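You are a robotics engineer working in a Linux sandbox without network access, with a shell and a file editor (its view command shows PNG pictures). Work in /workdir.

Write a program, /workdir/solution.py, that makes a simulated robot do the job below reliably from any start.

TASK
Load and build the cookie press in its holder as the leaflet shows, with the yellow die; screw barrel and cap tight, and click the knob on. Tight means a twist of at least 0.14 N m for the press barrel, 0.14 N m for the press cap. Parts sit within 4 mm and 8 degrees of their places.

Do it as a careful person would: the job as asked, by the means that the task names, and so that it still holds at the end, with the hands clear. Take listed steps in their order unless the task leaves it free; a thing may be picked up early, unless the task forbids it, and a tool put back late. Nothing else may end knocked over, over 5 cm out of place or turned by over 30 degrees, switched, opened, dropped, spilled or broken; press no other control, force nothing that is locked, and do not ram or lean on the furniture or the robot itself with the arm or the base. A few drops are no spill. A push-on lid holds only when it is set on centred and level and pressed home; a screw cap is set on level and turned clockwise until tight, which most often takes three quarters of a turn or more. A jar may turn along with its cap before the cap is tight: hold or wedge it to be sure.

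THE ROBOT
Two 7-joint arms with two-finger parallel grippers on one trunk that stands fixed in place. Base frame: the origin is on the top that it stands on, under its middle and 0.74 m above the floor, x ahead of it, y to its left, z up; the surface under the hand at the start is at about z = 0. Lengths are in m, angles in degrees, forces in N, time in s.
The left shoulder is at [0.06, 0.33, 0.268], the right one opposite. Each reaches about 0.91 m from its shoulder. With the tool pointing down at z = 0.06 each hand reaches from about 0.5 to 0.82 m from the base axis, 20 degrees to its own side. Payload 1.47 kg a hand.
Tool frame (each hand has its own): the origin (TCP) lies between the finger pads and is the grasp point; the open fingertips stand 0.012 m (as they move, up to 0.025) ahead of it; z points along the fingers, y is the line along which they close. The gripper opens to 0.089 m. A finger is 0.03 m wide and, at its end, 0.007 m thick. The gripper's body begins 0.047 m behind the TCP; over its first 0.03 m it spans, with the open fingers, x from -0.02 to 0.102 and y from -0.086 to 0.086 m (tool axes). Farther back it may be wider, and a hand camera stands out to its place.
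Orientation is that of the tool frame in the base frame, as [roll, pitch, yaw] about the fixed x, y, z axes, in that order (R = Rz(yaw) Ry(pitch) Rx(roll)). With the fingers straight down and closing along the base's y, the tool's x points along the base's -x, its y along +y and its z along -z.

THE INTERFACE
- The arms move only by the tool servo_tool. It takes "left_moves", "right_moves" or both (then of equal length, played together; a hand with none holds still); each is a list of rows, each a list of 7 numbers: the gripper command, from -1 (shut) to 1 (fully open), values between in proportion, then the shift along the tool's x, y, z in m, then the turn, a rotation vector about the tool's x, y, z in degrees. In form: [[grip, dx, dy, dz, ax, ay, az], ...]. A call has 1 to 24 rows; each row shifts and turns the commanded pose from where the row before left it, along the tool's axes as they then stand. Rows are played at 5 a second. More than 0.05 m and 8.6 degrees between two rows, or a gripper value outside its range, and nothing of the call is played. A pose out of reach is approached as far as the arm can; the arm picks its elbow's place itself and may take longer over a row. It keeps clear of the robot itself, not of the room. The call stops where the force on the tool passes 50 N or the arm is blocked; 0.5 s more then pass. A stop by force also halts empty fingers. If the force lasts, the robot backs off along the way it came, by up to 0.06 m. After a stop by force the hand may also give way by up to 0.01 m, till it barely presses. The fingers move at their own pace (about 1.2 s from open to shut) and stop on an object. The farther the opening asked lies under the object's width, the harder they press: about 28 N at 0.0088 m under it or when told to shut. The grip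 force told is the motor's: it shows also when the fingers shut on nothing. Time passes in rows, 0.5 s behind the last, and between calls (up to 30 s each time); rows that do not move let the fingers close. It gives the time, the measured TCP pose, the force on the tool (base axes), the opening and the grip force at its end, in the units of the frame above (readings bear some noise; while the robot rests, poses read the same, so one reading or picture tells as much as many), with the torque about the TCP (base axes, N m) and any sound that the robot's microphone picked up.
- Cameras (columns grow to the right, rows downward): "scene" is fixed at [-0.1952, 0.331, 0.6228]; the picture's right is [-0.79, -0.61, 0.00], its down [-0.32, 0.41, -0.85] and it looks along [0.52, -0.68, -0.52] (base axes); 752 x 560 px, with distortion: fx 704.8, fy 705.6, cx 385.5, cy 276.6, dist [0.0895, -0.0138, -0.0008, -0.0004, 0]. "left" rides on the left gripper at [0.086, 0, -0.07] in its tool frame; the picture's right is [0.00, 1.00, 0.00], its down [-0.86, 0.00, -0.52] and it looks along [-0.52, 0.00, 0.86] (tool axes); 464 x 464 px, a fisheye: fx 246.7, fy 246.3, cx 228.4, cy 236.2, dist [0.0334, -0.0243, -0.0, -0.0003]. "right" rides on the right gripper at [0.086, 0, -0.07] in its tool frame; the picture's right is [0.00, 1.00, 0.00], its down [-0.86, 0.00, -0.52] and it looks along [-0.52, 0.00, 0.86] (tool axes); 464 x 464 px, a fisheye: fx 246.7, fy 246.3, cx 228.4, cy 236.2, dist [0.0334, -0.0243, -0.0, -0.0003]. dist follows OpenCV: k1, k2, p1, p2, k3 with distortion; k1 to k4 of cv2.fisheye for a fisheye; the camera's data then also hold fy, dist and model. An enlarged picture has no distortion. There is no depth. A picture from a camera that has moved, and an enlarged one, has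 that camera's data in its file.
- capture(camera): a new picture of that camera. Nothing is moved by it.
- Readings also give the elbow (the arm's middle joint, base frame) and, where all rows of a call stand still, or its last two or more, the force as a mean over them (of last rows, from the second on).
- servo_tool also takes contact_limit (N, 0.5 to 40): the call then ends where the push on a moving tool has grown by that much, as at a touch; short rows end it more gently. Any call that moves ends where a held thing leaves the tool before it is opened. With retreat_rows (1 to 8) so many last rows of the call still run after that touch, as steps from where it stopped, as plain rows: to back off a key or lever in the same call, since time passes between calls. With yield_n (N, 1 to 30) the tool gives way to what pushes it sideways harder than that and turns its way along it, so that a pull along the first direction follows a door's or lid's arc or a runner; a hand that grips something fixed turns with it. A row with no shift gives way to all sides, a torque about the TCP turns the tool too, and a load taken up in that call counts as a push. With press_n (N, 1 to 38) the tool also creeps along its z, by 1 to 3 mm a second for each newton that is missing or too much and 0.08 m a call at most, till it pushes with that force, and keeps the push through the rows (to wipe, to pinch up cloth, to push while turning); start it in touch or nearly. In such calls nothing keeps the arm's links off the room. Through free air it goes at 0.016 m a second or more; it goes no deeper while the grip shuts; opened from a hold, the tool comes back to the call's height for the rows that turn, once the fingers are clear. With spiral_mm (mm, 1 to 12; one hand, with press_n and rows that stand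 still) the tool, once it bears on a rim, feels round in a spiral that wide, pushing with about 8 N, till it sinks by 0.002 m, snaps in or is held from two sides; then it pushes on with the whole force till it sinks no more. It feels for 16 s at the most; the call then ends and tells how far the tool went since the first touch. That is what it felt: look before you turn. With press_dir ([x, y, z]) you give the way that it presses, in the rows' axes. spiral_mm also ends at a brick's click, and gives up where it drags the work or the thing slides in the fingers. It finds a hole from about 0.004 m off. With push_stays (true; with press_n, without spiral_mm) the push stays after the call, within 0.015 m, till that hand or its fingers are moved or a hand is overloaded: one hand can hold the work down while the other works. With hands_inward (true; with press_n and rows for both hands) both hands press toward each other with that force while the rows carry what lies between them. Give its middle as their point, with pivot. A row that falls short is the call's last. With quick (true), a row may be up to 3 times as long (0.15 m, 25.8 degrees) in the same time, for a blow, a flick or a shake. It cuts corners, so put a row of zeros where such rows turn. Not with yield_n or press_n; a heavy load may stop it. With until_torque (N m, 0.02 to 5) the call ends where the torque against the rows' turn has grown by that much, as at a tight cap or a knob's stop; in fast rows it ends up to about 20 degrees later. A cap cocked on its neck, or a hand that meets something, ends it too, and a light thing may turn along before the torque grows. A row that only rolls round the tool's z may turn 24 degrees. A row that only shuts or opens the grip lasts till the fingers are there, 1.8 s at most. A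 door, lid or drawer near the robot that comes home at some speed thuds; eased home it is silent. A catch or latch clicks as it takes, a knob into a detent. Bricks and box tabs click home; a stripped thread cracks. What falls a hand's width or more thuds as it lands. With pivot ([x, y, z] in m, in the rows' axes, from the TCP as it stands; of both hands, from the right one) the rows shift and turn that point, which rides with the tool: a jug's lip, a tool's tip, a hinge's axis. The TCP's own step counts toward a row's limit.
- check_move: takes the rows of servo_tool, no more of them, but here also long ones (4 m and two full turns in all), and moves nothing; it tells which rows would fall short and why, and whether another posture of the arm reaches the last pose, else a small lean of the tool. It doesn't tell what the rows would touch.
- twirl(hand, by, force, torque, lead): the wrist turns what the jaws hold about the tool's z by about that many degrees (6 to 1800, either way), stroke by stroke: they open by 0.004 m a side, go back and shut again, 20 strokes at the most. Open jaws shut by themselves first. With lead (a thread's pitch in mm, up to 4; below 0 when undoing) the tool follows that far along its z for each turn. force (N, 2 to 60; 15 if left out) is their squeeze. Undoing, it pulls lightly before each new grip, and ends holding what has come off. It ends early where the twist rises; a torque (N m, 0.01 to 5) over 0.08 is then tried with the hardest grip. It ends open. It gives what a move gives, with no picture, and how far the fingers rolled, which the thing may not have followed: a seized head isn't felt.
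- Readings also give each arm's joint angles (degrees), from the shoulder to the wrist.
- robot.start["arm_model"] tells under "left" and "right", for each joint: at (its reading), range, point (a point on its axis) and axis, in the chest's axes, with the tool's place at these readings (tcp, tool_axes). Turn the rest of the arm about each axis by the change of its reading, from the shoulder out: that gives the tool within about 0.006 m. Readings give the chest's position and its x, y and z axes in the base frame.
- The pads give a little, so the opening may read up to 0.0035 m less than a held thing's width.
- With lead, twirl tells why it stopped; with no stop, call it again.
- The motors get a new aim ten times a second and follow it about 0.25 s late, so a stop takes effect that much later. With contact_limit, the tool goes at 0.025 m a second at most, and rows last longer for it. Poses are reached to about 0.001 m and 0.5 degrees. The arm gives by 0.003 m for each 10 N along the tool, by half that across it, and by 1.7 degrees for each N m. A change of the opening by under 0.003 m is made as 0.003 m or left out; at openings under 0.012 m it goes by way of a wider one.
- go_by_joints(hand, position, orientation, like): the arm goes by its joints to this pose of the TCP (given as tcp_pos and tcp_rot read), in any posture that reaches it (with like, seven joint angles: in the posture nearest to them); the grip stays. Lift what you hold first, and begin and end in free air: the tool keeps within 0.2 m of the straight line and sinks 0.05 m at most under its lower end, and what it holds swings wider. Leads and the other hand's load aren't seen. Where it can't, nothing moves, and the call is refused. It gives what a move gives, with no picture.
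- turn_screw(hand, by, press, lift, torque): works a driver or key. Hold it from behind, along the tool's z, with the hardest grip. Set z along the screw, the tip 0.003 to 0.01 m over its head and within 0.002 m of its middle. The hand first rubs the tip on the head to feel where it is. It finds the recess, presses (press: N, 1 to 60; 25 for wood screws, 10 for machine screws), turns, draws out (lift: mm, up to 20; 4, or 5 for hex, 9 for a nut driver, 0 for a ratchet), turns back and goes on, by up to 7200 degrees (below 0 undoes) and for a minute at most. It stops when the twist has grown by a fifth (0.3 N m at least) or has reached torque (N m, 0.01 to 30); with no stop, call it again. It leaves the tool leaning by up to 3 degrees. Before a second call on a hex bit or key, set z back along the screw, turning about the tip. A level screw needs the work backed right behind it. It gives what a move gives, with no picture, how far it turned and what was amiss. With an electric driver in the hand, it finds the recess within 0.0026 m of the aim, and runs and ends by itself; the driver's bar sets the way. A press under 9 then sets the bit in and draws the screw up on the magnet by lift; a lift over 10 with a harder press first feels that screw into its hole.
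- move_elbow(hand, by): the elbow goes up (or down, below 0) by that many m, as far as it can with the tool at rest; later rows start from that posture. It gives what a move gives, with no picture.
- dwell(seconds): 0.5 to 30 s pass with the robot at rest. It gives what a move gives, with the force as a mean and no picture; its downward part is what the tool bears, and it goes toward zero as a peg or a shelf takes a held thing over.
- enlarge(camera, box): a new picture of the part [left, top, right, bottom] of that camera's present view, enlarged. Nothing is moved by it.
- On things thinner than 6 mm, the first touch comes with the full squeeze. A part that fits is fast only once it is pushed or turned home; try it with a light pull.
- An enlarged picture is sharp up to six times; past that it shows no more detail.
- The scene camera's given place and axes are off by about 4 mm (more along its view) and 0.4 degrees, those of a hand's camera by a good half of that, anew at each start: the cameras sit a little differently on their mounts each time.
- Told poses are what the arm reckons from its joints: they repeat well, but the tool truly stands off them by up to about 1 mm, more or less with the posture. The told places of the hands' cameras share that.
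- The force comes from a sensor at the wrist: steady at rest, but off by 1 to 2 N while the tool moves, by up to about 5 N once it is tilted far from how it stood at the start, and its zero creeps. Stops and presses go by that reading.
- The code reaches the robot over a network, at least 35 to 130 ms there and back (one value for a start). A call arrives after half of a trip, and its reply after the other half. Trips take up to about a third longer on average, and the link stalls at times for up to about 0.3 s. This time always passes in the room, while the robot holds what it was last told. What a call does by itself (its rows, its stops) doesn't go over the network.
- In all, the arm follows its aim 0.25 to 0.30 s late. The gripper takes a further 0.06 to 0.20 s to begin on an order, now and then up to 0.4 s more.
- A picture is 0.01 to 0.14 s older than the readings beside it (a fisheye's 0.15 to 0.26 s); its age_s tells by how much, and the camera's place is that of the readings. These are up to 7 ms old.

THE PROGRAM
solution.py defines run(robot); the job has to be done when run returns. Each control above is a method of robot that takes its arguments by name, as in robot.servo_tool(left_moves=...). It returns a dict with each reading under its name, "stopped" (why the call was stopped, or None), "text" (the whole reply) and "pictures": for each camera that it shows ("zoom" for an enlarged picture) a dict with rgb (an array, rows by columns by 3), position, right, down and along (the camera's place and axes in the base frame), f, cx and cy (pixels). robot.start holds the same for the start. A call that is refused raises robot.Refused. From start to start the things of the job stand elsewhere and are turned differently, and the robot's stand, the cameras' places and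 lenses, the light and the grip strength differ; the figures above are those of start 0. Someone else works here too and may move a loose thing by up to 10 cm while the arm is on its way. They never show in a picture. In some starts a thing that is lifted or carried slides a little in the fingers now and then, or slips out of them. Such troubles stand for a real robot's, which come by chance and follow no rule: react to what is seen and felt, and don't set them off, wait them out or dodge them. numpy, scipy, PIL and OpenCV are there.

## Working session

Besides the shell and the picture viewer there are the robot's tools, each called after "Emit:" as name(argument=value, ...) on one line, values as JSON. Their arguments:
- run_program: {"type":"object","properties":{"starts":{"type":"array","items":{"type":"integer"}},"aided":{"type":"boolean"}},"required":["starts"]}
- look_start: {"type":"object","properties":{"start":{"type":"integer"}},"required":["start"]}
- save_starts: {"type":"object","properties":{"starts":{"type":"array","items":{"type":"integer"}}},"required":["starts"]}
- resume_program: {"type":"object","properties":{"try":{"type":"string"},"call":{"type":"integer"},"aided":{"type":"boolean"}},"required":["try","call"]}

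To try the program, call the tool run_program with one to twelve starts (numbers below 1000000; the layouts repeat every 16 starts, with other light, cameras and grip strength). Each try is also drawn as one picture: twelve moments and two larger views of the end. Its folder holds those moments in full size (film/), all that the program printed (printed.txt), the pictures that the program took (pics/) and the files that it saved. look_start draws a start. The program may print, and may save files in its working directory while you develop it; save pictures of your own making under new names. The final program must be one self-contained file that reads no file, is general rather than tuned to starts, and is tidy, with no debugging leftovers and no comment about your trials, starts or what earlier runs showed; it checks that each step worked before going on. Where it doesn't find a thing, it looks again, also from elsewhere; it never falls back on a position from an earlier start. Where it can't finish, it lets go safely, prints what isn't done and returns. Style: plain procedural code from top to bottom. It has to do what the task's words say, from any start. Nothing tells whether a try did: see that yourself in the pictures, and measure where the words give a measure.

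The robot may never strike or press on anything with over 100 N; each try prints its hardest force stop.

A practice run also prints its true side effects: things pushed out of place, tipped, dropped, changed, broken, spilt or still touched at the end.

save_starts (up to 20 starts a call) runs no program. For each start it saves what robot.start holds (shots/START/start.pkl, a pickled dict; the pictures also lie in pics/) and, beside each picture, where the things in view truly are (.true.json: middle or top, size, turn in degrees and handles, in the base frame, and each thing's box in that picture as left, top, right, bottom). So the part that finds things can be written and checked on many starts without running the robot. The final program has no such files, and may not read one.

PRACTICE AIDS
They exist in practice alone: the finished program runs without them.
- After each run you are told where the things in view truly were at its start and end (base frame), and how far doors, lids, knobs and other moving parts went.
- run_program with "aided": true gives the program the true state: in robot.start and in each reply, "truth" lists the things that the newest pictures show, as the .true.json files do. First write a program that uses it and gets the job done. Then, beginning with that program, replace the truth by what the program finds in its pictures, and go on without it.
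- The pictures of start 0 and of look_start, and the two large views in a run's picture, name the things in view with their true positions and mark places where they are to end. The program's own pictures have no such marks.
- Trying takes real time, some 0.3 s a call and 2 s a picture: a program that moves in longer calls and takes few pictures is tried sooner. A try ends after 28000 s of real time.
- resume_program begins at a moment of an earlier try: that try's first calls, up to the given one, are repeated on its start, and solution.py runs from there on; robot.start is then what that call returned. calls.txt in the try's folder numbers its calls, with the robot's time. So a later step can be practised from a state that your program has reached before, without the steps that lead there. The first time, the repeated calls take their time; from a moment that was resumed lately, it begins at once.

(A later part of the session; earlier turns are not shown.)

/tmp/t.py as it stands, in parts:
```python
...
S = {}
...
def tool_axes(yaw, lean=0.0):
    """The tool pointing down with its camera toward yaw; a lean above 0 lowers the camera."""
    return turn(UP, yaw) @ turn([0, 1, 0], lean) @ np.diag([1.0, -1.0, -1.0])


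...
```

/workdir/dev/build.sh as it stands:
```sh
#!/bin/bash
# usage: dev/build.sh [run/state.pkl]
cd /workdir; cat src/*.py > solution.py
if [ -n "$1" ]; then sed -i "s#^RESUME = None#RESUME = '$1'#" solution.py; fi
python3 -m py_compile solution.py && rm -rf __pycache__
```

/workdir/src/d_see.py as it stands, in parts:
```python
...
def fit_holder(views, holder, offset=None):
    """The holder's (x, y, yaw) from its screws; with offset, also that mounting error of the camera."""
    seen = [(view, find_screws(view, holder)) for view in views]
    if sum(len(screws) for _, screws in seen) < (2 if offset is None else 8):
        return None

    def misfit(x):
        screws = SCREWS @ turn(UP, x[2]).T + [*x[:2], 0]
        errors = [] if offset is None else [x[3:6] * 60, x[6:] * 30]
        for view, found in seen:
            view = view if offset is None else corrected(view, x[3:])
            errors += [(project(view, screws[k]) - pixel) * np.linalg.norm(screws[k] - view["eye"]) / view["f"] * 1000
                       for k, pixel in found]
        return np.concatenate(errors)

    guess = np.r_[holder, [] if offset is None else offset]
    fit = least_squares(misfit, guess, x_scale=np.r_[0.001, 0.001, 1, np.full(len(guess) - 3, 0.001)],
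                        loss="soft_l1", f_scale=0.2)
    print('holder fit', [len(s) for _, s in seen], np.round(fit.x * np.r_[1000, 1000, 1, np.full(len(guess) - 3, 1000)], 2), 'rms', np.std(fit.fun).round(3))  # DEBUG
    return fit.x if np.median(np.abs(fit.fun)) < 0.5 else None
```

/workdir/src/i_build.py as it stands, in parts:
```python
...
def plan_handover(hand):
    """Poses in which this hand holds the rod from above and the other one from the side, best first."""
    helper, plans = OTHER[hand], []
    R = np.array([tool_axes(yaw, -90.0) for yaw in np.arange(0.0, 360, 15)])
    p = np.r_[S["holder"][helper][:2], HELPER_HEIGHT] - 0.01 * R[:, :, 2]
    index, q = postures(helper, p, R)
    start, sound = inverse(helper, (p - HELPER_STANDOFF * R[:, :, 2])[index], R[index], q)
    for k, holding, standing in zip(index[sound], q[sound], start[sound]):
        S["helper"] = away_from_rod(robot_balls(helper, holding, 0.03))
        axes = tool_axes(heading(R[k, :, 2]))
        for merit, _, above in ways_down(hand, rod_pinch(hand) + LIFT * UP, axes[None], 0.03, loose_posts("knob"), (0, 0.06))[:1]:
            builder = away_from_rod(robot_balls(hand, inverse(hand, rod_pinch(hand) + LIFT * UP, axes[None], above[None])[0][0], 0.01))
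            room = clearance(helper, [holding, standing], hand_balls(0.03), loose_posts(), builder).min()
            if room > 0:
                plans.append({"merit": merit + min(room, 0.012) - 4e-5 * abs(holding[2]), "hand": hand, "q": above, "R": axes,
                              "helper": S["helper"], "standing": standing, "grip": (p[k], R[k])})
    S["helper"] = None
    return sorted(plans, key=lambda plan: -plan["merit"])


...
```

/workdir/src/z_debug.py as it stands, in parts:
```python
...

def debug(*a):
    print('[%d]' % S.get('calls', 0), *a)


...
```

Emit:
resume_program(try="019_start9", call=99, aided=true)

```text
start 9: the program ran to its end; ended at 611 s after 325 calls; force stops 0; side effects: none; picture: runs/020_start9/film.png
truly, at the start (base frame, m): press ring middle [0.434, 0.063, 0.011], turned -131.0 degrees; press die middle [0.411, -0.203, 0.004], turned 7.0 degrees; cocoa dough middle [0.443, -0.288, 0.014], turned 126.0 degrees; vanilla dough middle [0.242, -0.164, 0.014], turned 93.0 degrees; press piston middle [0.295, -0.368, 0.035], turned -111.0 degrees; press barrel middle [0.433, -0.04, 0.044], turned -90.0 degrees; press cap middle [0.255, -0.092, 0.008], turned -177.0 degrees; press knob middle [0.339, -0.298, 0.012], turned -153.0 degrees; leaflet middle [0.603, -0.125, 0.133], turned -94.0 degrees; press die middle [0.343, 0.01, 0.004], turned -90.0 degrees; round mould cup middle [0.408, 0.145, 0.015], turned -90.0 degrees; press die middle [0.258, 0.01, 0.004], turned -90.0 degrees; hexagon mould cup middle [0.328, 0.145, 0.015], turned -106.0 degrees; mould button middle [0.438, 0.23, 0.008], turned -90.0 degrees; square mould cup middle [0.248, 0.153, 0.015], turned -98.0 degrees; mould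 button middle [0.243, 0.212, 0.008], turned -90.0 degrees
truly, at the end (base frame, m): press ring middle [0.329, -0.19, 0.023], turned 90.0 degrees; press die middle [0.329, -0.189, 0.02], turned -175.0 degrees; cocoa dough middle [0.328, -0.189, 0.038], turned 120.0 degrees; vanilla dough middle [0.33, -0.19, 0.066], turned 109.0 degrees; press piston middle [0.329, -0.189, 0.115], turned -87.0 degrees; press barrel middle [0.329, -0.19, 0.069], turned 118.0 degrees; press cap middle [0.329, -0.19, 0.111], turned 156.0 degrees; press knob middle [0.329, -0.189, 0.152], turned -129.0 degrees; leaflet middle [0.622, 0.34, 0.133], turned -90.0 degrees; mould button middle [0.438, 0.23, 0.008], turned -90.0 degrees; mould spring middle [0.243, 0.33, 0.01], turned -90.0 degrees; mould button middle [0.243, 0.27, 0.008], turned -90.0 degrees; round mould cup middle [0.408, 0.145, 0.015], turned -90.0 degrees; hexagon mould cup middle [0.328, 0.145, 0.015], turned -106.0 degrees; mould button middle [0.243, 0.212, 0.008], turned -90.0 degrees; square stamp middle [0.408, 0.527, 0.032], turned -81.0 degrees
.5 F [0.5, 1.4, 0.8] Tz 0.36 w 0.0545 26.9  
[353] felt cap 0.2 r [0.3282, -0.1898, 0.1439] yaw -92.0 F [-0.1, 0.5, 2.0] Tz 0.0 w 0.0305 0.1 stopped in row 13 (right hand): the forc 
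[358] in place cap 1.00
[358]    truth place cap error [ 0.3 -0.2 -0. ] tilt 0 yaw 153.0 
[358] ==== knob 519.7
[358] handover right [  0. -37.  22. 145.  14.  71. 119.] [  35.   28.   -4.  130.  106.   86. -159.] 0.022721703318875554
solution.py:1519: UserWarning: Gimbal lock detected. Setting third angle to zero since it is not possible to uniquely determine all angles.
  if not (go(hand, plan["q"]) and go(helper, plan["standing"])):
[371] rod pinched r [0.3288, -0.1902, 0.1654] yaw -104.9 F [0.0, 0.5, 0.5] Tz 0.0 w 0.01 28.2  
[372] rod lifted r [0.3278, -0.1897, 0.1837] yaw -104.9 F [-0.1, 1.0, 0.0] Tz 0.0 w 0.01 27.8  
[377]    truth snap cap error [ 0.1  0.5 -0. ] tilt 0 yaw 153.0 
[382] helper in l [0.3319, -0.1802, 0.1399] yaw 152.9 F [-0.1, 0.5, 1.3] Tz 0.02 w 0.0295 0.0  
[383] helper shut l [0.3309, -0.1801, 0.1396] yaw -69.4 F [-2.7, 1.2, 1.7] Tz 0.01 w 0.0095 27.6  
[385] helper alone l [0.331, -0.18, 0.1394] yaw -60.5 F [-0.3, 0.4, 1.4] Tz 0.04 w 0.0095 27.9  
[386]    truth snap cap error [ 0.3 -0.2 -0. ] tilt 0 yaw 153.0 
[386] pick knob right lean -0 [  6. -30.  -0. 161.  -0.  49. 126.]
[389] inspect knob score 0.85 support 0.85 [ 339.7 -298.3   12. ] up 1.0
[389]    truth inspect knob error [ 0.7 -0.3  0. ] tilt 0 yaw -153.0 
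[396] gripped r [0.3398, -0.2982, 0.0297] yaw -120.0 F [-0.3, 0.3, 1.0] Tz 0.01 w 0.0315 28.1  
[399] hold knob slid [0. 0. 0.] turned 0.0 support 0.00
[399]    truth hold knob error [0.1 0.6 0.4] tilt 0 yaw -138.0 true slide [ 0.6 -0.1  0.4]
[405] lowered knob to 161.2 r [0.3277, -0.1904, 0.1908] yaw -105.0 F [-0.2, 1.0, 0.4] Tz 0.0 w 0.0315 27.9 stopped in row 18 (right hand): the forc 
[406] press 154.2 r [0.3293, -0.1893, 0.1838] yaw -105.3 F [-3.2, 1.8, 13.2] Tz 0.01 w 0.0315 28.1  
[406]    helper l [0.3315, -0.1799, 0.1345] yaw -71.4 F [1.8, -1.2, -4.0] Tz 0.13 w 0.0095 27.9  
[407] press 152.7 r [0.3301, -0.1889, 0.1823] yaw -105.3 F [-5.3, 0.9, 18.9] Tz 0.01 w 0.0315 28.0  snap
[407]    helper l [0.332, -0.1796, 0.1345] yaw -59.6 F [2.6, -1.2, -4.1] Tz 0.16 w 0.0095 27.8  snap
[411] knob down 138.3 r [0.3277, -0.1905, 0.1679] yaw -105.3 F [-0.3, 0.6, 1.3] Tz 0.0 w 0.0315 27.9 stopped in row 9 (right hand): the force 
[420] in place knob 1.00
[420]    truth place knob error [-0.7 -1.2  1. ] tilt 0 yaw -129.0 
The press is built.
```

```bash
cd /workdir && grep -v "inspect barrel score" runs/020_start9/printed.txt | cut -c1-150 | sed -n 1,100p
```

```text
[99] ==== barrel 149.9
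[99] pick barrel right lean -0 [  38.    4.    0.  120.   -0.   56. -157.]
[102]    truth inspect barrel error [-0.4 -0.1  0. ] tilt 0 yaw -90.0 
[113] gripped r [0.4333, -0.04, 0.078] yaw -165.0 F [0.1, 0.5, 0.4] Tz 0.01 w 0.0447 27.0  
[114] station [ 28. -31.  -0. 153.  -0.  58. -17.] 200
[116] hold barrel slid [ 0.    0.   -0.65] turned -3.4 support 0.53
[116]    truth hold barrel error [-0.3 -0.1  0.5] tilt 0 yaw 120.0 true slide [ 0.3  0.2 -0.2]
[122] lowered barrel to 30.4 r [0.3277, -0.1899, 0.1087] yaw 44.6 F [-0.1, 0.3, 1.3] Tz 0.0 w 0.0447 27.2 stopped in row 17 (right hand): the forc 
[129] stroke 29.0 r [0.3281, -0.1903, 0.1073] yaw -135.6 F [-0.2, 1.4, 1.1] Tz 0.02 w 0.0447 27.5  
[137] stroke 28.0 r [0.3288, -0.1903, 0.1063] yaw -135.6 F [-1.1, 0.2, 3.5] Tz 0.04 w 0.0447 26.7  
[145] stroke 25.7 r [0.3282, -0.1903, 0.104] yaw -135.4 F [-1.4, 1.3, 4.3] Tz 0.02 w 0.0447 27.0  
[150] STOPPED servo_tool stopped in row 18 (right hand): the torque grew by the amount asked; the commanded pose is now the measured one
[150] stroke 24.0 r [0.328, -0.19, 0.1023] yaw -129.3 F [-0.3, 1.4, 0.8] Tz -0.01 w 0.0447 27.3 stopped in row 18 (right hand): the torq 
[151]   step r [0.328, -0.19, 0.1022] yaw -131.3 F [0.0, 0.5, 0.2] Tz 0.01 w 0.0447 26.7  
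[152]   step r [0.3279, -0.1899, 0.1022] yaw -133.0 F [-0.3, 1.2, 0.3] Tz 0.01 w 0.0447 27.2  
[153]   step r [0.328, -0.1899, 0.1022] yaw -135.0 F [-0.1, 0.9, 0.6] Tz 0.19 w 0.0447 27.1  
[154]   step r [0.328, -0.1899, 0.1022] yaw -136.8 F [-0.2, 0.8, 0.3] Tz 0.25 w 0.0447 27.4  
[155]   step r [0.328, -0.1899, 0.1022] yaw -138.7 F [0.1, 0.6, 0.3] Tz 0.3 w 0.0447 26.8  
[156]   step r [0.328, -0.1898, 0.1022] yaw -140.2 F [0.4, 0.6, 0.4] Tz 0.56 w 0.0447 26.6  
[161] felt barrel -0.3 r [0.3286, -0.1893, 0.1368] yaw -141.2 F [0.2, 0.4, 0.8] Tz 0.0 w 0.038 0.0 stopped in row 13 (right hand): the forc 
[162] ==== cocoa 247.3
[162] pick cocoa right lean -0 [  6.  -9.   0. 142.  -0.  48. 156.]
[165] inspect cocoa score 0.91 support 1.00 [ 443.9 -288.1   14. ] up 1.0
[165]    truth inspect cocoa error [ 0.9 -0.1  0. ] tilt 0 yaw 126.0 
[173] gripped r [0.4438, -0.2881, 0.0411] yaw -150.0 F [0.0, 0.9, 0.5] Tz 0.01 w 0.0295 0.1  
[174] missed r [0.4438, -0.2881, 0.0411] yaw -150.0 F [0.0, 0.8, 0.6] Tz 0.01 w 0.0495 0.0  
Missed the cocoa
[175] ==== cocoa 264.8
Looking for the cocoa
[200] things cap 256 -93 1; vanilla 242 -165 1; piston 294 -368 1; cocoa 454 -239 1; knob 341 -300 1;
[200] pick cocoa left lean -0 [ 55.  53.   0.  52.  -0.  76. 100.]
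[204] inspect cocoa score 0.87 support 0.98 [ 453.1 -236.9   14. ] up 1.0
[204]    truth inspect cocoa error [0.1 0.1 0. ] tilt 0 yaw 122.0 
[215] gripped l [0.4534, -0.2367, 0.0418] yaw 44.5 F [-0.5, -0.1, 1.5] Tz 0.0 w 0.0312 2.2  
[216] station [ 63.  23.   0.  90.  -0.  67. 108.] 200
[219] hold cocoa slid [ 0.   -0.01  1.59] turned -14.3 support 0.78
[219]    truth hold cocoa error [-0.7  0.4 -1.5] tilt 0 yaw 122.0 true slide [0.2 0.8 0.1]
[225] lowered cocoa to 99.0 l [0.328, -0.1903, 0.1404] yaw 45.1 F [-0.4, 0.1, 0.4] Tz -0.01 w 0.0312 2.3  
[230] in place cocoa 1.00
[230]    truth place cocoa error [1.1 0.5 0. ] tilt 0 yaw 118.0 
[230] ==== vanilla 340.1
[230] pick vanilla left lean -0 [ 70.  16.   0. 111.   0.  53. 100.]
[233] inspect vanilla score 0.69 support 1.00 [ 241.9 -164.2   14. ] up 1.0
[233]    truth inspect vanilla error [-0.1 -0.2  0. ] tilt 0 yaw 93.0 
[244] gripped l [0.2423, -0.1643, 0.0421] yaw 30.0 F [-0.5, 0.1, 1.4] Tz -0.01 w 0.0312 1.9  
[245] station [ 63.  23.   0.  90.  -0.  67. 108.] 200
[247] hold vanilla slid [-0.    0.    0.97] turned -13.2 support 0.86
[247]    truth hold vanilla error [ 0.8  0.6 -0.7] tilt 1 yaw 108.0 true slide [-1.  -0.1  0.3]
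[253] lowered vanilla to 97.3 l [0.3281, -0.1896, 0.1387] yaw 44.9 F [-1.0, -0.1, 0.7] Tz -0.01 w 0.0312 2.6  
[258] in place vanilla 1.00
[258]    truth place vanilla error [-0.9  1.5  0. ] tilt 0 yaw 107.0 
[258] ==== piston 373.4
[258] pick piston right lean -0 [ -9. -48.  -0. 163.  -0.  64.  -9.]
[266] inspect piston score 0.87 support 0.80 [ 294.9 -368.9   35. ] up 1.0
[266]    truth inspect piston error [-0.1 -0.9  0. ] tilt 0 yaw -111.0 
[276] gripped r [0.2948, -0.369, 0.0749] yaw 0.2 F [0.0, 0.9, 1.1] Tz 0.01 w 0.01 27.7  
[277] station [ 28. -34.  -0. 146.  -0.  68.  13.] 200
[280] hold piston slid [-3.82 -0.    2.04] turned 7.3 support 0.09
[280]    truth hold piston error [-3.6 -0.7 -2.1] tilt 0 yaw -97.0 true slide [-0.2  0.3 -0.1]
[283] lowered piston to 78.3 r [0.3286, -0.1902, 0.1532] yaw 14.3 F [-0.7, 0.8, 0.5] Tz 0.02 w 0.01 27.8 stopped in row 8 (right hand): the force 
[288] in place piston 1.00
[288]    truth place piston error [-0.7 -0.2 -0. ] tilt 0 yaw -97.0 
[288] ==== cap 417.8
[288] pick cap right lean -0 [ 50. -24.  -0. 157.  -0.  46. -70.]
[292] inspect cap score 0.93 support 0.94 [256.  -92.3   8. ] up 1.0
[292]    truth inspect cap error [ 1.  -0.3  0. ] tilt 0 yaw -177.0 
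[303] gripped r [0.2555, -0.0925, 0.024] yaw 119.6 F [-0.3, 0.4, 1.3] Tz 0.02 w 0.0545 27.3  
[304] station [ 28. -33.  -0. 148.  -0.  66. -62.] 200
[306] hold cap slid [-0.    0.   -0.36] turned 0.1 support 0.82
[306]    truth hold cap error [-0.5  0.   0.4] tilt 1 yaw 153.0 true slide [-0.   0.5  0. ]
[313] lowered cap to 108.8 r [0.3285, -0.1902, 0.1328] yaw 89.3 F [-0.5, 0.6, 1.2] Tz 0.02 w 0.0545 27.0 stopped in row 10 (right hand): the forc 
[320] stroke 107.5 r [0.3282, -0.1906, 0.1315] yaw -90.7 F [0.7, 2.4, 3.4] Tz 0.03 w 0.0545 28.4  
[328] stroke 104.9 r [0.3281, -0.1904, 0.1289] yaw -90.4 F [-0.2, 0.2, 1.4] Tz 0.02 w 0.0545 27.0  
[332] stroke 103.6 r [0.328, -0.1901, 0.1276] yaw -90.5 F [-1.2, -0.1, 4.0] Tz 0.02 w 0.0545 27.0  
[340] STOPPED servo_tool stopped in row 18 (right hand): the torque grew by the amount asked; the commanded pose is now the measured one
[340] stroke 102.0 r [0.328, -0.1906, 0.126] yaw -76.1 F [-0.5, 0.6, 1.1] Tz -0.01 w 0.0545 27.3 stopped in row 18 (right hand): the torq 
[341]   step r [0.328, -0.1907, 0.126] yaw -77.8 F [-0.1, 0.6, 0.4] Tz 0.01 w 0.0545 27.9  
[342]   step r [0.3281, -0.1904, 0.126] yaw -80.1 F [-0.2, 1.0, 1.1] Tz 0.02 w 0.0545 27.0  
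[343]   step r [0.3281, -0.1902, 0.126] yaw -81.5 F [0.0, 1.1, 0.6] Tz 0.21 w 0.0545 27.0  
[344]   step r [0.3282, -0.1902, 0.1259] yaw -83.7 F [0.1, 0.8, 1.1] Tz 0.23 w 0.0545 27.8  
[345]   step r [0.3282, -0.1901, 0.1259] yaw -85.7 F [-0.3, 0.6, 0.9] Tz 0.25 w 0.0545 27.1  
[346]   step r [0.3283, -0.1901, 0.1259] yaw -87.8 F [-0.3, 0.7, 0.8] Tz 0.25 w 0.0545 26.7  
[347]   step r [0.3281, -0.1899, 0.126] yaw -89.4 F [-0.4, 0.6, 0.6] Tz 0.26 w 0.0545 27.5  
[348]   step r [0.3278, -0.1901, 0.126] yaw -91.5 F [0.5, 1.4, 0.8] Tz 0.36 w 0.0545 26.9  
[353] felt cap 0.2 r [0.3282, -0.1898, 0.1439] yaw -92.0 F [-0.1, 0.5, 2.0] Tz 0.0 w 0.0305 0.1 stopped in row 13 (right hand): the forc 
[358] in place cap 1.00
[358]    truth place cap error [ 0.3 -0.2 -0. ] tilt 0 yaw 153.0 
[358] ==== knob 519.7
[358] handover right [  0. -37.  22. 145.  14.  71. 119.] [  35.   28.   -4.  130.  106.   86. -159.] 0.022721703318875554
solution.py:1519: UserWarning: Gimbal lock detected. Setting third angle to zero since it is not possible to uniquely determine all angles.
  if not (go(hand, plan["q"]) and go(helper, plan["standing"])):
[371] rod pinched r [0.3288, -0.1902, 0.1654] yaw -104.9 F [0.0, 0.5, 0.5] Tz 0.0 w 0.01 28.2  
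[372] rod lifted r [0.3278, -0.1897, 0.1837] yaw -104.9 F [-0.1, 1.0, 0.0] Tz 0.0 w 0.01 27.8  
[377]    truth snap cap error [ 0.1  0.5 -0. ] tilt 0 yaw 153.0 
[382] helper in l [0.3319, -0.1802, 0.1399] yaw 152.9 F [-0.1, 0.5, 1.3] Tz 0.02 w 0.0295 0.0  
[383] helper shut l [0.3309, -0.1801, 0.1396] yaw -69.4 F [-2.7, 1.2, 1.7] Tz 0.01 w 0.0095 27.6  
[385] helper alone l [0.331, -0.18, 0.1394] yaw -60.5 F [-0.3, 0.4, 1.4] Tz 0.04 w 0.0095 27.9  
[386]    truth snap cap error [ 0.3 -0.2 -0. ] tilt 0 yaw 153.0 
[386] pick knob right lean -0 [  6. -30.  -0. 161.  -0.  49. 126.]
[389] inspect knob score 0.85 support 0.85 [ 339.7 -298.3   12. ] up 1.0
```

View /workdir/runs/020_start9/film.png

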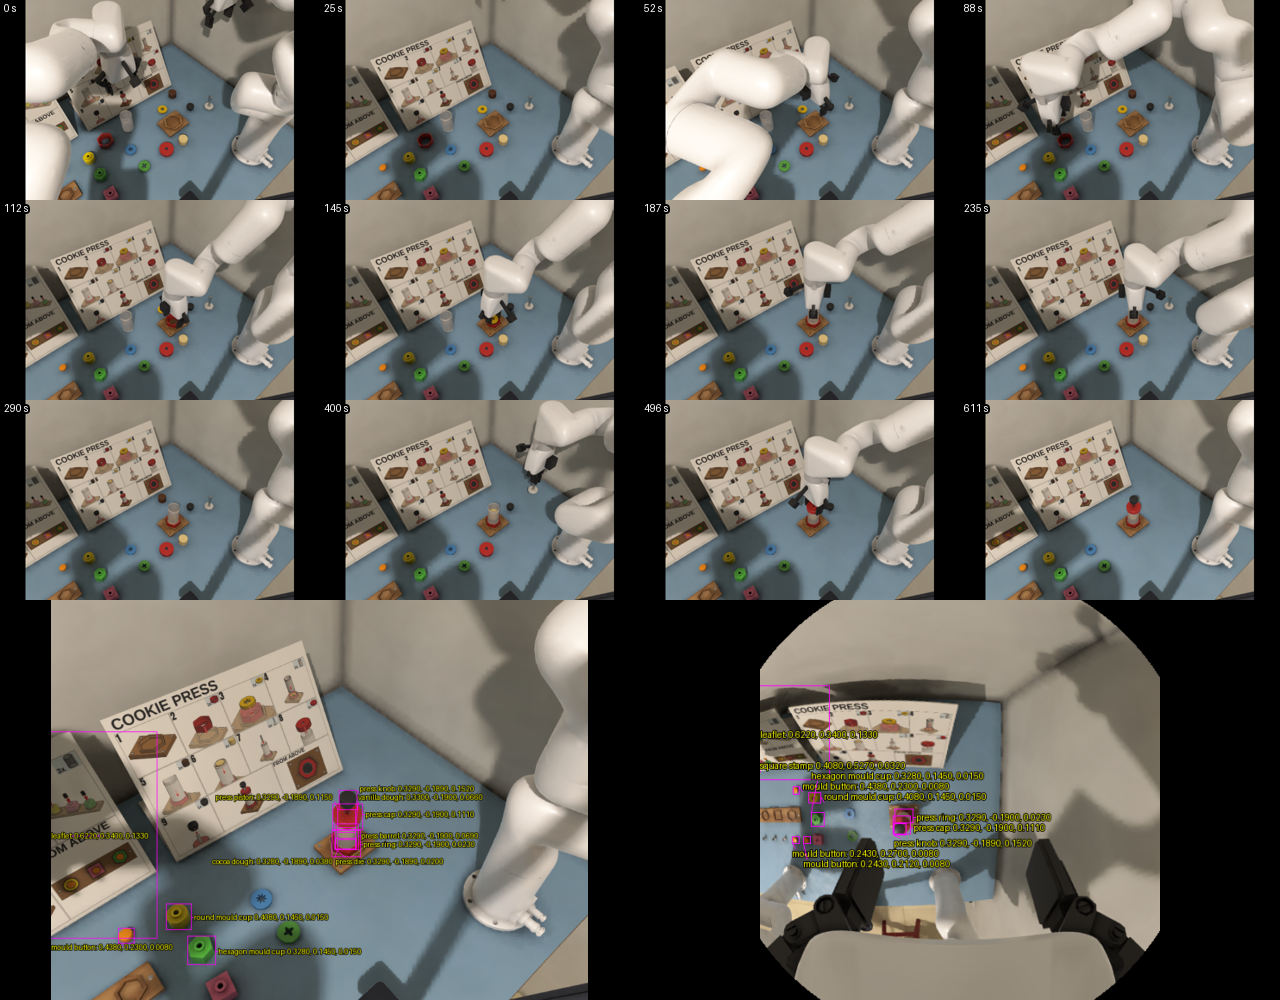

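```bash
cd /workdir && python3 - <<'E'
p='/workdir/src/z_debug.py'; s=open(p).read()
s=s.replace('''def debug(*a):
    print('[%d]' % S.get('calls', 0), *a)
''','''_print = print


def debug(*a):
    with open('log.txt', 'a') as f:
        _print('[%d]' % S.get('calls', 0), *a, file=f)


def print(*a):
    debug('PRINT', *a)
    _print(*a)
''')
open(p,'w').write(s)
p='/workdir/src/d_see.py'; s=open(p).read()
s=s.replace("    print('holder fit'","    debug('holder fit'")
open(p,'w').write(s)
p='/workdir/src/i_build.py'; s=open(p).read()
s=s.replace("tool_axes(yaw, -90.0)","tool_axes(yaw, -89.0)")
open(p,'w').write(s)
E
dev/build.sh
```

```text
(no output)
```

Emit:
run_program(starts=[0,1,3,4,5,6], aided=true)

```text
start 0: the program ran to its end; ended at 777 s after 510 calls; force stops 0; side effects: none; picture: runs/021_start0/film.png
truly, at the start (base frame, m): press ring middle [0.185, -0.293, 0.011], turned -126.0 degrees; press die middle [0.368, -0.064, 0.004], turned 123.0 degrees; cocoa dough middle [0.19, -0.15, 0.014], turned -85.0 degrees; vanilla dough middle [0.412, -0.24, 0.014], turned -43.0 degrees; press piston middle [0.399, -0.316, 0.035], turned -55.0 degrees; press barrel middle [0.457, 0.0, 0.022], turned 82.0 degrees; press cap middle [0.436, -0.16, 0.008], turned 4.0 degrees; press knob middle [0.142, -0.44, 0.012], turned -118.0 degrees; press die middle [0.343, 0.01, 0.004], turned -90.0 degrees; press die middle [0.258, 0.01, 0.004], turned -90.0 degrees; leaflet middle [0.625, -0.188, 0.133], turned -90.0 degrees; round mould cup middle [0.408, 0.145, 0.015], turned -90.0 degrees; hexagon mould cup middle [0.328, 0.145, 0.015], turned -106.0 degrees; square mould cup middle [0.248, 0.153, 0.015], turned -98.0 degrees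; mould button middle [0.438, 0.23, 0.008], turned -90.0 degrees; mould button middle [0.243, 0.212, 0.008], turned -90.0 degrees
truly, at the end (base frame, m): press ring middle [0.328, -0.19, 0.023], turned -90.0 degrees; press die middle [0.327, -0.191, 0.02], turned -102.0 degrees; cocoa dough middle [0.328, -0.19, 0.038], turned -40.0 degrees; vanilla dough middle [0.329, -0.19, 0.066], turned -46.0 degrees; press piston middle [0.328, -0.191, 0.115], turned -27.0 degrees; press barrel middle [0.328, -0.19, 0.068], turned -158.0 degrees; press cap middle [0.328, -0.19, 0.11], turned 1.0 degrees; press knob middle [0.328, -0.191, 0.152], turned -55.0 degrees; leaflet middle [0.622, 0.34, 0.133], turned -90.0 degrees; mould button middle [0.438, 0.23, 0.008], turned -90.0 degrees; mould spring middle [0.243, 0.33, 0.01], turned -90.0 degrees; mould button middle [0.243, 0.27, 0.008], turned -90.0 degrees; round mould cup middle [0.408, 0.145, 0.015], turned -90.0 degrees; hexagon mould cup middle [0.328, 0.145, 0.015], turned -106.0 degrees; mould button middle [0.243, 0.212, 0.008], turned -90.0 degrees; square stamp middle [0.408, 0.527, 0.032], turned -81.0 degrees
The die has slipped out
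Looking for the die
The press is built.

start 1: the program ran to its end; ended at 948 s after 667 calls; force stops 0; side effects: none; picture: runs/021_start1/film.png
truly, at the start (base frame, m): press ring middle [0.216, -0.12, 0.011], turned -14.0 degrees; press die middle [0.305, -0.337, 0.004], turned -10.0 degrees; cocoa dough middle [0.418, -0.476, 0.014], turned 169.0 degrees; vanilla dough middle [0.229, -0.229, 0.014], turned 7.0 degrees; press piston middle [0.298, -0.492, 0.035], turned -47.0 degrees; press barrel middle [0.464, -0.187, 0.022], turned -6.0 degrees; press cap middle [0.386, -0.36, 0.008], turned 16.0 degrees; press knob middle [0.392, -0.094, 0.012], turned -23.0 degrees; press die middle [0.343, 0.01, 0.004], turned -90.0 degrees; leaflet middle [0.622, -0.19, 0.133], turned -90.0 degrees; press die middle [0.258, 0.01, 0.004], turned -90.0 degrees; round mould cup middle [0.408, 0.145, 0.015], turned -90.0 degrees; hexagon mould cup middle [0.328, 0.145, 0.015], turned -106.0 degrees; square mould cup middle [0.248, 0.153, 0.015], turned -98.0 degrees
truly, at the end (base frame, m): press ring middle [0.327, -0.19, 0.023], turned -150.0 degrees; press die middle [0.327, -0.19, 0.02], turned -26.0 degrees; cocoa dough middle [0.327, -0.189, 0.038], turned -154.0 degrees; vanilla dough middle [0.327, -0.189, 0.066], turned 65.0 degrees; press piston middle [0.327, -0.191, 0.115], turned -61.0 degrees; press barrel middle [0.327, -0.19, 0.068], turned 81.0 degrees; press cap middle [0.327, -0.19, 0.11], turned 76.0 degrees; press knob middle [0.327, -0.191, 0.152], turned -35.0 degrees; leaflet middle [0.622, 0.34, 0.133], turned -90.0 degrees; mould button middle [0.438, 0.23, 0.008], turned -90.0 degrees; mould spring middle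 [0.243, 0.33, 0.01], turned -90.0 degrees; mould button middle [0.243, 0.27, 0.008], turned -90.0 degrees; round mould cup middle [0.408, 0.145, 0.015], turned -90.0 degrees; hexagon mould cup middle [0.328, 0.145, 0.015], turned -106.0 degrees; mould button middle [0.243, 0.212, 0.008], turned -90.0 degrees; square stamp middle [0.408, 0.527, 0.032], turned -81.0 degrees
Missed the ring
Looking for the ring
The press is built.

start 3: the program ran to its end; ended at 363 s after 237 calls; force stops 0; side effects: none; picture: runs/021_start3/film.png
truly, at the start (base frame, m): press ring middle [0.361, -0.457, 0.011], turned 60.0 degrees; press die middle [0.42, -0.227, 0.004], turned -25.0 degrees; cocoa dough middle [0.196, -0.367, 0.014], turned 43.0 degrees; vanilla dough middle [0.466, -0.484, 0.014], turned 154.0 degrees; press piston middle [0.274, -0.413, 0.035], turned 18.0 degrees; press barrel middle [0.439, -0.35, 0.022], turned -164.0 degrees; press cap middle [0.315, -0.176, 0.008], turned -61.0 degrees; press knob middle [0.134, -0.428, 0.012], turned -107.0 degrees; round mould cup middle [0.408, 0.045, 0.015], turned -90.0 degrees; press die middle [0.343, -0.09, 0.004], turned -90.0 degrees; hexagon mould cup middle [0.328, 0.045, 0.015], turned -106.0 degrees; leaflet middle [0.622, -0.29, 0.133], turned -90.0 degrees; press die middle [0.258, -0.09, 0.004], turned -90.0 degrees; mould button middle [0.438, 0.13, 0.008], turned -90.0 degrees; square mould cup middle [0.248, 0.053, 0.015], turned -98.0 degrees; mould button middle [0.243, 0.112, 0.008], turned -90.0 degrees
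truly, at the end (base frame, m): press ring middle [0.328, -0.29, 0.023], turned -150.0 degrees; press die middle [0.324, -0.288, 0.025], turned 119.0 degrees; cocoa dough middle [0.196, -0.367, 0.014], turned 43.0 degrees; vanilla dough middle [0.466, -0.484, 0.014], turned 154.0 degrees; press piston middle [0.274, -0.413, 0.035], turned 18.0 degrees; press barrel middle [0.248, -0.217, 0.023], turned 89.0 degrees; press cap middle [0.316, -0.175, 0.008], turned -60.0 degrees; press knob middle [0.134, -0.428, 0.012], turned -107.0 degrees; square stamp middle [0.408, 0.427, 0.032], turned -81.0 degrees; round stamp middle [0.328, 0.435, 0.032], turned -90.0 degrees; leaflet middle [0.622, 0.24, 0.133], turned -90.0 degrees; hexagon stamp middle [0.248, 0.435, 0.032], turned -72.0 degrees; mould spring middle [0.243, 0.23, 0.01], turned -90.0 degrees; mould button middle [0.438, 0.13, 0.008], turned -90.0 degrees; mould button middle [0.243, 0.17, 0.008], turned -90.0 degrees; mould button middle [0.243, 0.112, 0.008], turned -90.0 degrees
The barrel's thread doesn't take; turning it end for end
Refused: it found no way there; nothing moved
Refused: it found no way there; nothing moved
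Refused: it found no way there; nothing moved
Not fitted: barrel, cocoa, vanilla, piston, cap, knob

start 4: the program ran to its end; ended at 1002 s after 631 calls; force stops 0; side effects: none; picture: runs/021_start4/film.png
truly, at the start (base frame, m): press ring middle [0.206, -0.125, 0.011], turned -94.0 degrees; press die middle [0.295, -0.284, 0.004], turned 19.0 degrees; cocoa dough middle [0.419, -0.391, 0.014], turned 144.0 degrees; vanilla dough middle [0.316, -0.374, 0.014], turned -115.0 degrees; press piston middle [0.418, -0.159, 0.035], turned 175.0 degrees; press barrel middle [0.424, 0.078, 0.022], turned 172.0 degrees; press cap middle [0.09, -0.22, 0.008], turned 94.0 degrees; press knob middle [0.319, -0.066, 0.012], turned -6.0 degrees; press die middle [0.343, 0.01, 0.004], turned -90.0 degrees; press die middle [0.258, 0.01, 0.004], turned -90.0 degrees; leaflet middle [0.602, -0.214, 0.133], turned -86.0 degrees; round mould cup middle [0.408, 0.145, 0.015], turned -90.0 degrees; hexagon mould cup middle [0.328, 0.145, 0.015], turned -106.0 degrees; square mould cup middle [0.248, 0.153, 0.015], turned -98.0 degrees; mould button middle [0.438, 0.23, 0.008], turned -90.0 degrees; mould button middle [0.243, 0.212, 0.008], turned -90.0 degrees
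truly, at the end (base frame, m): press ring middle [0.327, -0.19, 0.023], turned -30.0 degrees; press die middle [0.327, -0.19, 0.02], turned 107.0 degrees; cocoa dough middle [0.326, -0.189, 0.038], turned -145.0 degrees; vanilla dough middle [0.327, -0.189, 0.066], turned -89.0 degrees; press piston middle [0.328, -0.19, 0.115], turned 178.0 degrees; press barrel middle [0.327, -0.19, 0.069], turned -125.0 degrees; press cap middle [0.327, -0.19, 0.111], turned -144.0 degrees; press knob middle [0.328, -0.19, 0.152], turned -18.0 degrees; leaflet middle [0.622, 0.34, 0.133], turned -90.0 degrees; mould button middle [0.438, 0.23, 0.008], turned -90.0 degrees; mould spring middle [0.243, 0.33, 0.01], turned -90.0 degrees; mould button middle [0.243, 0.27, 0.008], turned -90.0 degrees; round mould cup middle [0.408, 0.145, 0.015], turned -90.0 degrees; hexagon mould cup middle [0.328, 0.145, 0.015], turned -106.0 degrees; mould button middle [0.243, 0.212, 0.008], turned -90.0 degrees; square stamp middle [0.408, 0.527, 0.032], turned -81.0 degrees
Missed the barrel
Looking for the barrel
The barrel's thread doesn't take; turning it end for end
The press is built.

start 5: the program ran to its end; ended at 338 s after 283 calls; force stops 0; side effects: none; picture: runs/021_start5/film.png
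truly, at the start (base frame, m): press ring middle [0.189, -0.07, 0.011], turned -123.0 degrees; press die middle [0.181, -0.31, 0.004], turned 64.0 degrees; cocoa dough middle [0.458, -0.259, 0.014], turned 133.0 degrees; vanilla dough middle [0.279, -0.399, 0.014], turned -164.0 degrees; press piston middle [0.453, -0.331, 0.035], turned -34.0 degrees; press barrel middle [0.301, -0.072, 0.022], turned 72.0 degrees; press cap middle [0.358, -0.43, 0.008], turned -169.0 degrees; press knob middle [0.441, -0.038, 0.012], turned -160.0 degrees; leaflet middle [0.603, -0.192, 0.133], turned -90.0 degrees; press die middle [0.343, 0.01, 0.004], turned -90.0 degrees; round mould cup middle [0.408, 0.145, 0.015], turned -90.0 degrees; press die middle [0.258, 0.01, 0.004], turned -90.0 degrees; hexagon mould cup middle [0.328, 0.145, 0.015], turned -106.0 degrees; mould button middle [0.438, 0.23, 0.008], turned -90.0 degrees; square mould cup middle [0.248, 0.153, 0.015], turned -98.0 degrees; mould button middle [0.243, 0.212, 0.008], turned -90.0 degrees
truly, at the end (base frame, m): press ring middle [0.327, -0.19, 0.023], turned 30.0 degrees; press die middle [0.181, -0.31, 0.004], turned 64.0 degrees; cocoa dough middle [0.458, -0.259, 0.014], turned 133.0 degrees; vanilla dough middle [0.279, -0.399, 0.014], turned -164.0 degrees; press piston middle [0.453, -0.331, 0.035], turned -34.0 degrees; press barrel middle [0.301, -0.072, 0.022], turned 72.0 degrees; press cap middle [0.358, -0.43, 0.008], turned -169.0 degrees; press knob middle [0.441, -0.038, 0.012], turned -160.0 degrees; leaflet middle [0.622, 0.34, 0.133], turned -90.0 degrees; mould button middle [0.438, 0.23, 0.008], turned -90.0 degrees; mould spring middle [0.243, 0.33, 0.01], turned -90.0 degrees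; mould button middle [0.243, 0.27, 0.008], turned -90.0 degrees; round mould cup middle [0.408, 0.145, 0.015], turned -90.0 degrees; hexagon mould cup middle [0.328, 0.145, 0.015], turned -106.0 degrees; mould button middle [0.243, 0.212, 0.008], turned -90.0 degrees; square stamp middle [0.408, 0.527, 0.032], turned -81.0 degrees
The ring has slipped out
Not fitted: ring, die, barrel, cocoa, vanilla, piston, cap, knob

start 6: the program ran to its end; ended at 927 s after 622 calls; force stops 0; side effects: none; picture: runs/021_start6/film.png
truly, at the start (base frame, m): press ring middle [0.376, 0.08, 0.011], turned -56.0 degrees; press die middle [0.246, -0.017, 0.004], turned 32.0 degrees; cocoa dough middle [0.141, -0.128, 0.014], turned 84.0 degrees; vanilla dough middle [0.275, -0.44, 0.014], turned -123.0 degrees; press piston middle [0.356, -0.309, 0.035], turned 135.0 degrees; press barrel middle [0.393, -0.225, 0.022], turned -149.0 degrees; press cap middle [0.405, -0.127, 0.008], turned 128.0 degrees; press knob middle [0.337, -0.001, 0.012], turned 51.0 degrees; press die middle [0.293, 0.06, 0.004], turned -90.0 degrees; leaflet middle [0.572, -0.14, 0.133], turned -90.0 degrees; round mould cup middle [0.358, 0.195, 0.015], turned -90.0 degrees; hexagon mould cup middle [0.278, 0.195, 0.015], turned -106.0 degrees; press die middle [0.208, 0.06, 0.004], turned -90.0 degrees; mould button middle [0.388, 0.28, 0.008], turned -90.0 degrees; square mould cup middle [0.198, 0.203, 0.015], turned -98.0 degrees; mould button middle [0.193, 0.262, 0.008], turned -90.0 degrees
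truly, at the end (base frame, m): press ring middle [0.277, -0.14, 0.023], turned 90.0 degrees; press die middle [0.277, -0.14, 0.02], turned -101.0 degrees; cocoa dough middle [0.277, -0.139, 0.038], turned 175.0 degrees; vanilla dough middle [0.277, -0.141, 0.066], turned 114.0 degrees; press piston middle [0.278, -0.14, 0.115], turned 152.0 degrees; press barrel middle [0.277, -0.14, 0.069], turned -107.0 degrees; press cap middle [0.277, -0.14, 0.111], turned 130.0 degrees; press knob middle [0.278, -0.14, 0.152], turned 6.0 degrees; leaflet middle [0.572, 0.39, 0.133], turned -90.0 degrees; mould button middle [0.388, 0.28, 0.008], turned -90.0 degrees; round mould cup middle [0.358, 0.195, 0.015], turned -90.0 degrees; hexagon mould cup middle [0.278, 0.195, 0.015], turned -106.0 degrees; mould button middle [0.193, 0.32, 0.008], turned -90.0 degrees; mould spring middle [0.193, 0.38, 0.01], turned -90.0 degrees; mould button middle [0.193, 0.262, 0.008], turned -90.0 degrees; square mould cup middle [0.198, 0.203, 0.015], turned -98.0 degrees
The barrel's thread doesn't take; turning it end for end
The press is built.
```

```bash
cd /workdir && cat > dev/show.sh <<'E'
#!/bin/bash
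# usage: dev/show.sh run [from to]
grep -v "inspect .* score\|  step \| station \|holder fit\|in place\|truth place\|torque grew" /workdir/runs/$1/log.txt | awk -v a=${2:-0} -v b=${3:-99999} '{n=substr($1,2)+0; if(n>=a && n<=b) print}' | sed 's/stopped in row \([0-9]*\) ([a-z]* hand): the *f*o*r*c*e*/STOP\1/' | cut -c1-${W:-140}
E
chmod +x dev/show.sh; for s in 0 1 3 4 5 6; do echo "--- $s"; grep "truth hold\|STOPPED go\|HEARD\|felt" runs/021_start$s/log.txt | sed 's/truth hold//; s/error \[[^]]*\]//' | cut -c1-90; done
```

```text
--- 0
[77]     ring  tilt 0 yaw -90.0 true slide [ 0.8  1.  -2. ]
[88] felt ring 0.8 l [0.3283, -0.1912, 0.0582] yaw 90.1 F [-0.1, 0.5, 0.7] Tz -0.01 w 0.04
[151]     die  tilt 0 yaw -101.0 true slide [-0.7  0.2 -0.2]
[162] felt die 0.7 r [0.3305, -0.1904, 0.049] yaw 15.0 F [0.5, 0.4, 0.9] Tz 0.0 w 0.0 22.2
[186]     barrel  tilt 1 yaw 60.0 true slide [-0.  -0.  -1.4]
[209]     barrel  tilt 0 yaw -60.0 true slide [ 0.4 -0.2  0.7]
[263] felt barrel -0.1 r [0.33, -0.1898, 0.137] yaw -30.1 F [-0.1, 0.5, 0.7] Tz 0.01 w 0.0
[286]     cocoa  tilt 1 yaw -40.0 true slide [-0.1  0.6 -0.2]
[312]     vanilla  tilt 0 yaw -44.0 true slide [-1.6  0.1  0.7]
[341]     piston  tilt 0 yaw -25.0 true slide [-0.5 -0.3 -0.7]
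[369]     cap  tilt 0 yaw 1.0 true slide [ 1.5 -0.4 -1.2]
[412] felt cap 0.2 r [0.3299, -0.1898, 0.1439] yaw -93.8 F [0.3, 0.7, -0.1] Tz 0.01 w 0.02
[436]     knob  tilt 0 yaw -72.0 true slide [1.2 0.5 0.8]
[484]     knob  tilt 1 yaw -58.0 true slide [0.3 0.1 0.5]
--- 1
[103]     ring  tilt 0 yaw -150.0 true slide [6.5 0.  1.1]
[172]     ring  tilt 0 yaw -160.0 true slide [6.9 0.2 0.9]
[193]     ring  tilt 0 yaw -150.0 true slide [ 1.4 -0.2 -0.4]
[204] felt ring 0.3 l [0.3283, -0.1898, 0.0577] yaw -89.9 F [-0.3, 0.2, 0.3] Tz 0.0 w 0.04
[231]     die  tilt 1 yaw -24.0 true slide [1.5 0.3 0.1]
[242] felt die 0.0 r [0.3287, -0.1887, 0.0483] yaw -15.5 F [-0.4, 0.2, 0.6] Tz 0.0 w 0.0 2
[265]     barrel  tilt 90 yaw -167.0 true slide [-0.6  0.5  0.4]
[288]     barrel  tilt 0 yaw 20.0 true slide [ 0.1 -0.6  0.2]
[311]     barrel  tilt 0 yaw 180.0 true slide [ 0.2  0.4 -0.6]
[360] felt barrel -1.0 r [0.3275, -0.1884, 0.1361] yaw 61.9 F [-0.3, 0.5, 0.4] Tz 0.02 w 0
[380]     cocoa  tilt 0 yaw -166.0 true slide [-1.5 -0.   0.3]
[403]     cocoa  tilt 1 yaw -161.0 true slide [-0.7 -0.2  0.5]
[437]     vanilla  tilt 0 yaw 67.0 true slide [0.5 0.5 0.7]
[468]     piston  tilt 0 yaw -77.0 true slide [ 0.3  0.4 -1.3]
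[490]     piston  tilt 0 yaw -62.0 true slide [ 0.5  0.  -0.6]
[524]     cap  tilt 0 yaw 76.0 true slide [-0.1  0.3  1. ]
[570] felt cap -0.6 r [0.3287, -0.1895, 0.1431] yaw -123.3 F [-0.3, 0.4, 0.8] Tz 0.01 w 0.
[589]     knob  tilt 0 yaw -53.0 true slide [ 1.1 -0.  -0.4]
[634]     knob  tilt 0 yaw -38.0 true slide [ 1.7 -0.2  0.1]
--- 3
[68]     ring  tilt 0 yaw -150.0 true slide [ 0.9  0.2 -0.5]
[103] felt ring 0.1 r [0.3288, -0.2893, 0.0575] yaw -29.9 F [0.2, 0.1, 1.0] Tz 0.0 w 0.043
[121]     die  tilt 0 yaw -9.0 true slide [0.2 0.1 0.2]
[132] felt die 0.0 r [0.3286, -0.2887, 0.0483] yaw 0.1 F [0.3, -0.3, 0.4] Tz 0.01 w 0.0 22
[154]     barrel  tilt 90 yaw 49.0 true slide [0.  0.1 0.7]
[173]     barrel  tilt 180 yaw 0.0 true slide [-0.4 -0.5 -0.1]
[201]     barrel  tilt 179 yaw 59.0 true slide [0.8 0.5 0.3]
[206]     barrel  tilt 172 yaw 53.0 true slide [2.4 0.5 0.9]
[231]     barrel  tilt 135 yaw 110.0 true slide [ 1.2  0.3 -1.7]
--- 4
[71]     ring  tilt 1 yaw -30.0 true slide [-0.   0.8 -0. ]
[82] felt ring 0.8 r [0.3277, -0.1879, 0.0582] yaw -29.7 F [-1.0, -0.4, 0.8] Tz 0.01 w 0.0
[100]     die  tilt 1 yaw 110.0 true slide [-0.8  0.6  0.2]
[111] felt die 0.5 r [0.3287, -0.1886, 0.0488] yaw 0.6 F [-0.4, 0.0, 1.0] Tz 0.0 w 0.0 21.
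[134]     barrel  tilt 90 yaw -114.0 true slide [ 1.2  1.1 -1.5]
[154]     barrel  tilt 179 yaw -40.0 true slide [-2.3  0.4 -0.4]
[227]     barrel  tilt 180 yaw 50.0 true slide [-0.2  0.1  0.7]
[236]     barrel  tilt 177 yaw 30.0 true slide [ 0.7  0.1 -0.4]
[257]     barrel  tilt 90 yaw 170.0 true slide [ 0.9  0.3 -2.3]
[286]     barrel  tilt 0 yaw 25.0 true slide [ 0.8  0.1 -0.9]
[309]     barrel  tilt 0 yaw -125.0 true slide [ 1.  -0.5  0.6]
[351] felt barrel -0.1 l [0.3271, -0.1909, 0.137] yaw 176.0 F [0.1, 1.0, 0.4] Tz 0.0 w 0.0
[373]     cocoa  tilt 0 yaw -155.0 true slide [-2.  -0.2 -0. ]
[399]     vanilla  tilt 0 yaw -84.0 true slide [-0.2 -1.1 -0. ]
[419]     piston  tilt 0 yaw 175.0 true slide [-1.3 -0.9 -0.3]
[449]     cap  tilt 0 yaw 154.0 true slide [-1.7 -0.6  2.5]
[476]     cap  tilt 0 yaw -146.0 true slide [-0.1 -0.5 -1. ]
[526] felt cap 0.2 l [0.3279, -0.1906, 0.1439] yaw 147.5 F [0.0, 0.8, 0.2] Tz -0.01 w 0.03
[552]     knob  tilt 0 yaw -26.0 true slide [ 0.6 -0.   0.4]
[606]     knob  tilt 0 yaw -21.0 true slide [1.5 1.  0.2]
--- 5
[70]     ring  tilt 1 yaw 29.0 true slide [ 0.5  0.7 -1.1]
[142]     ring  tilt 1 yaw 0.0 true slide [0.9 0.7 4.7]
[166]     ring  tilt 0 yaw 30.0 true slide [5.5 0.5 0.4]
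[241]     ring  tilt 0 yaw 0.0 true slide [ 6.4  0.2 -0.2]
[262]     ring  tilt 0 yaw 30.0 true slide [5.2 1.  0.3]
--- 6
[75]     ring  tilt 0 yaw 90.0 true slide [1.7 0.4 0.4]
[116] felt ring 0.3 r [0.2778, -0.1388, 0.0577] yaw 89.8 F [0.7, -0.2, 0.5] Tz 0.0 w 0.044
[139]     die  tilt 0 yaw -103.0 true slide [ 0.4  0.6 -0. ]
[150] felt die -0.2 r [0.2785, -0.1402, 0.0481] yaw 90.2 F [0.6, 0.0, -0.4] Tz -0.02 w 0.0
[174]     barrel  tilt 90 yaw 171.0 true slide [-0.6  0.2 -0.1]
[198]     barrel  tilt 180 yaw 20.0 true slide [ 1.7 -0.3  0.5]
[217]     barrel  tilt 180 yaw 105.0 true slide [-0.3  0.2  0. ]
[226]     barrel  tilt 177 yaw 95.0 true slide [ 1.2  0.3 -0.5]
[249]     barrel  tilt 90 yaw 10.0 true slide [-1.5  0.2  0.2]
[276]     barrel  tilt 0 yaw 13.0 true slide [ 0.5 -0.1 -0.7]
[299]     barrel  tilt 1 yaw -107.0 true slide [-0.8  0.3  0.1]
[347] felt barrel 0.0 r [0.2779, -0.139, 0.1371] yaw -97.6 F [0.5, -0.7, 0.2] Tz 0.0 w 0.0
[376]     cocoa  tilt 1 yaw 174.0 true slide [0.4 0.4 1. ]
[406]     vanilla  tilt 0 yaw 67.0 true slide [1.2 1.  0.5]
[428]     vanilla  tilt 0 yaw 116.0 true slide [-0.3  0.1  0.8]
[458]     piston  tilt 0 yaw 150.0 true slide [0.4 0.3 0.9]
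[486]     cap  tilt 0 yaw 128.0 true slide [-1.   0.2  0.1]
[533] felt cap 0.2 r [0.2771, -0.1386, 0.1439] yaw -108.0 F [-0.6, -0.8, 0.2] Tz -0.02 w 0
[556]     knob  tilt 1 yaw 0.0 true slide [ 1.3 -0.2  0.9]
[601]     knob  tilt 0 yaw 6.0 true slide [ 1.1 -0.1  0.9]
```

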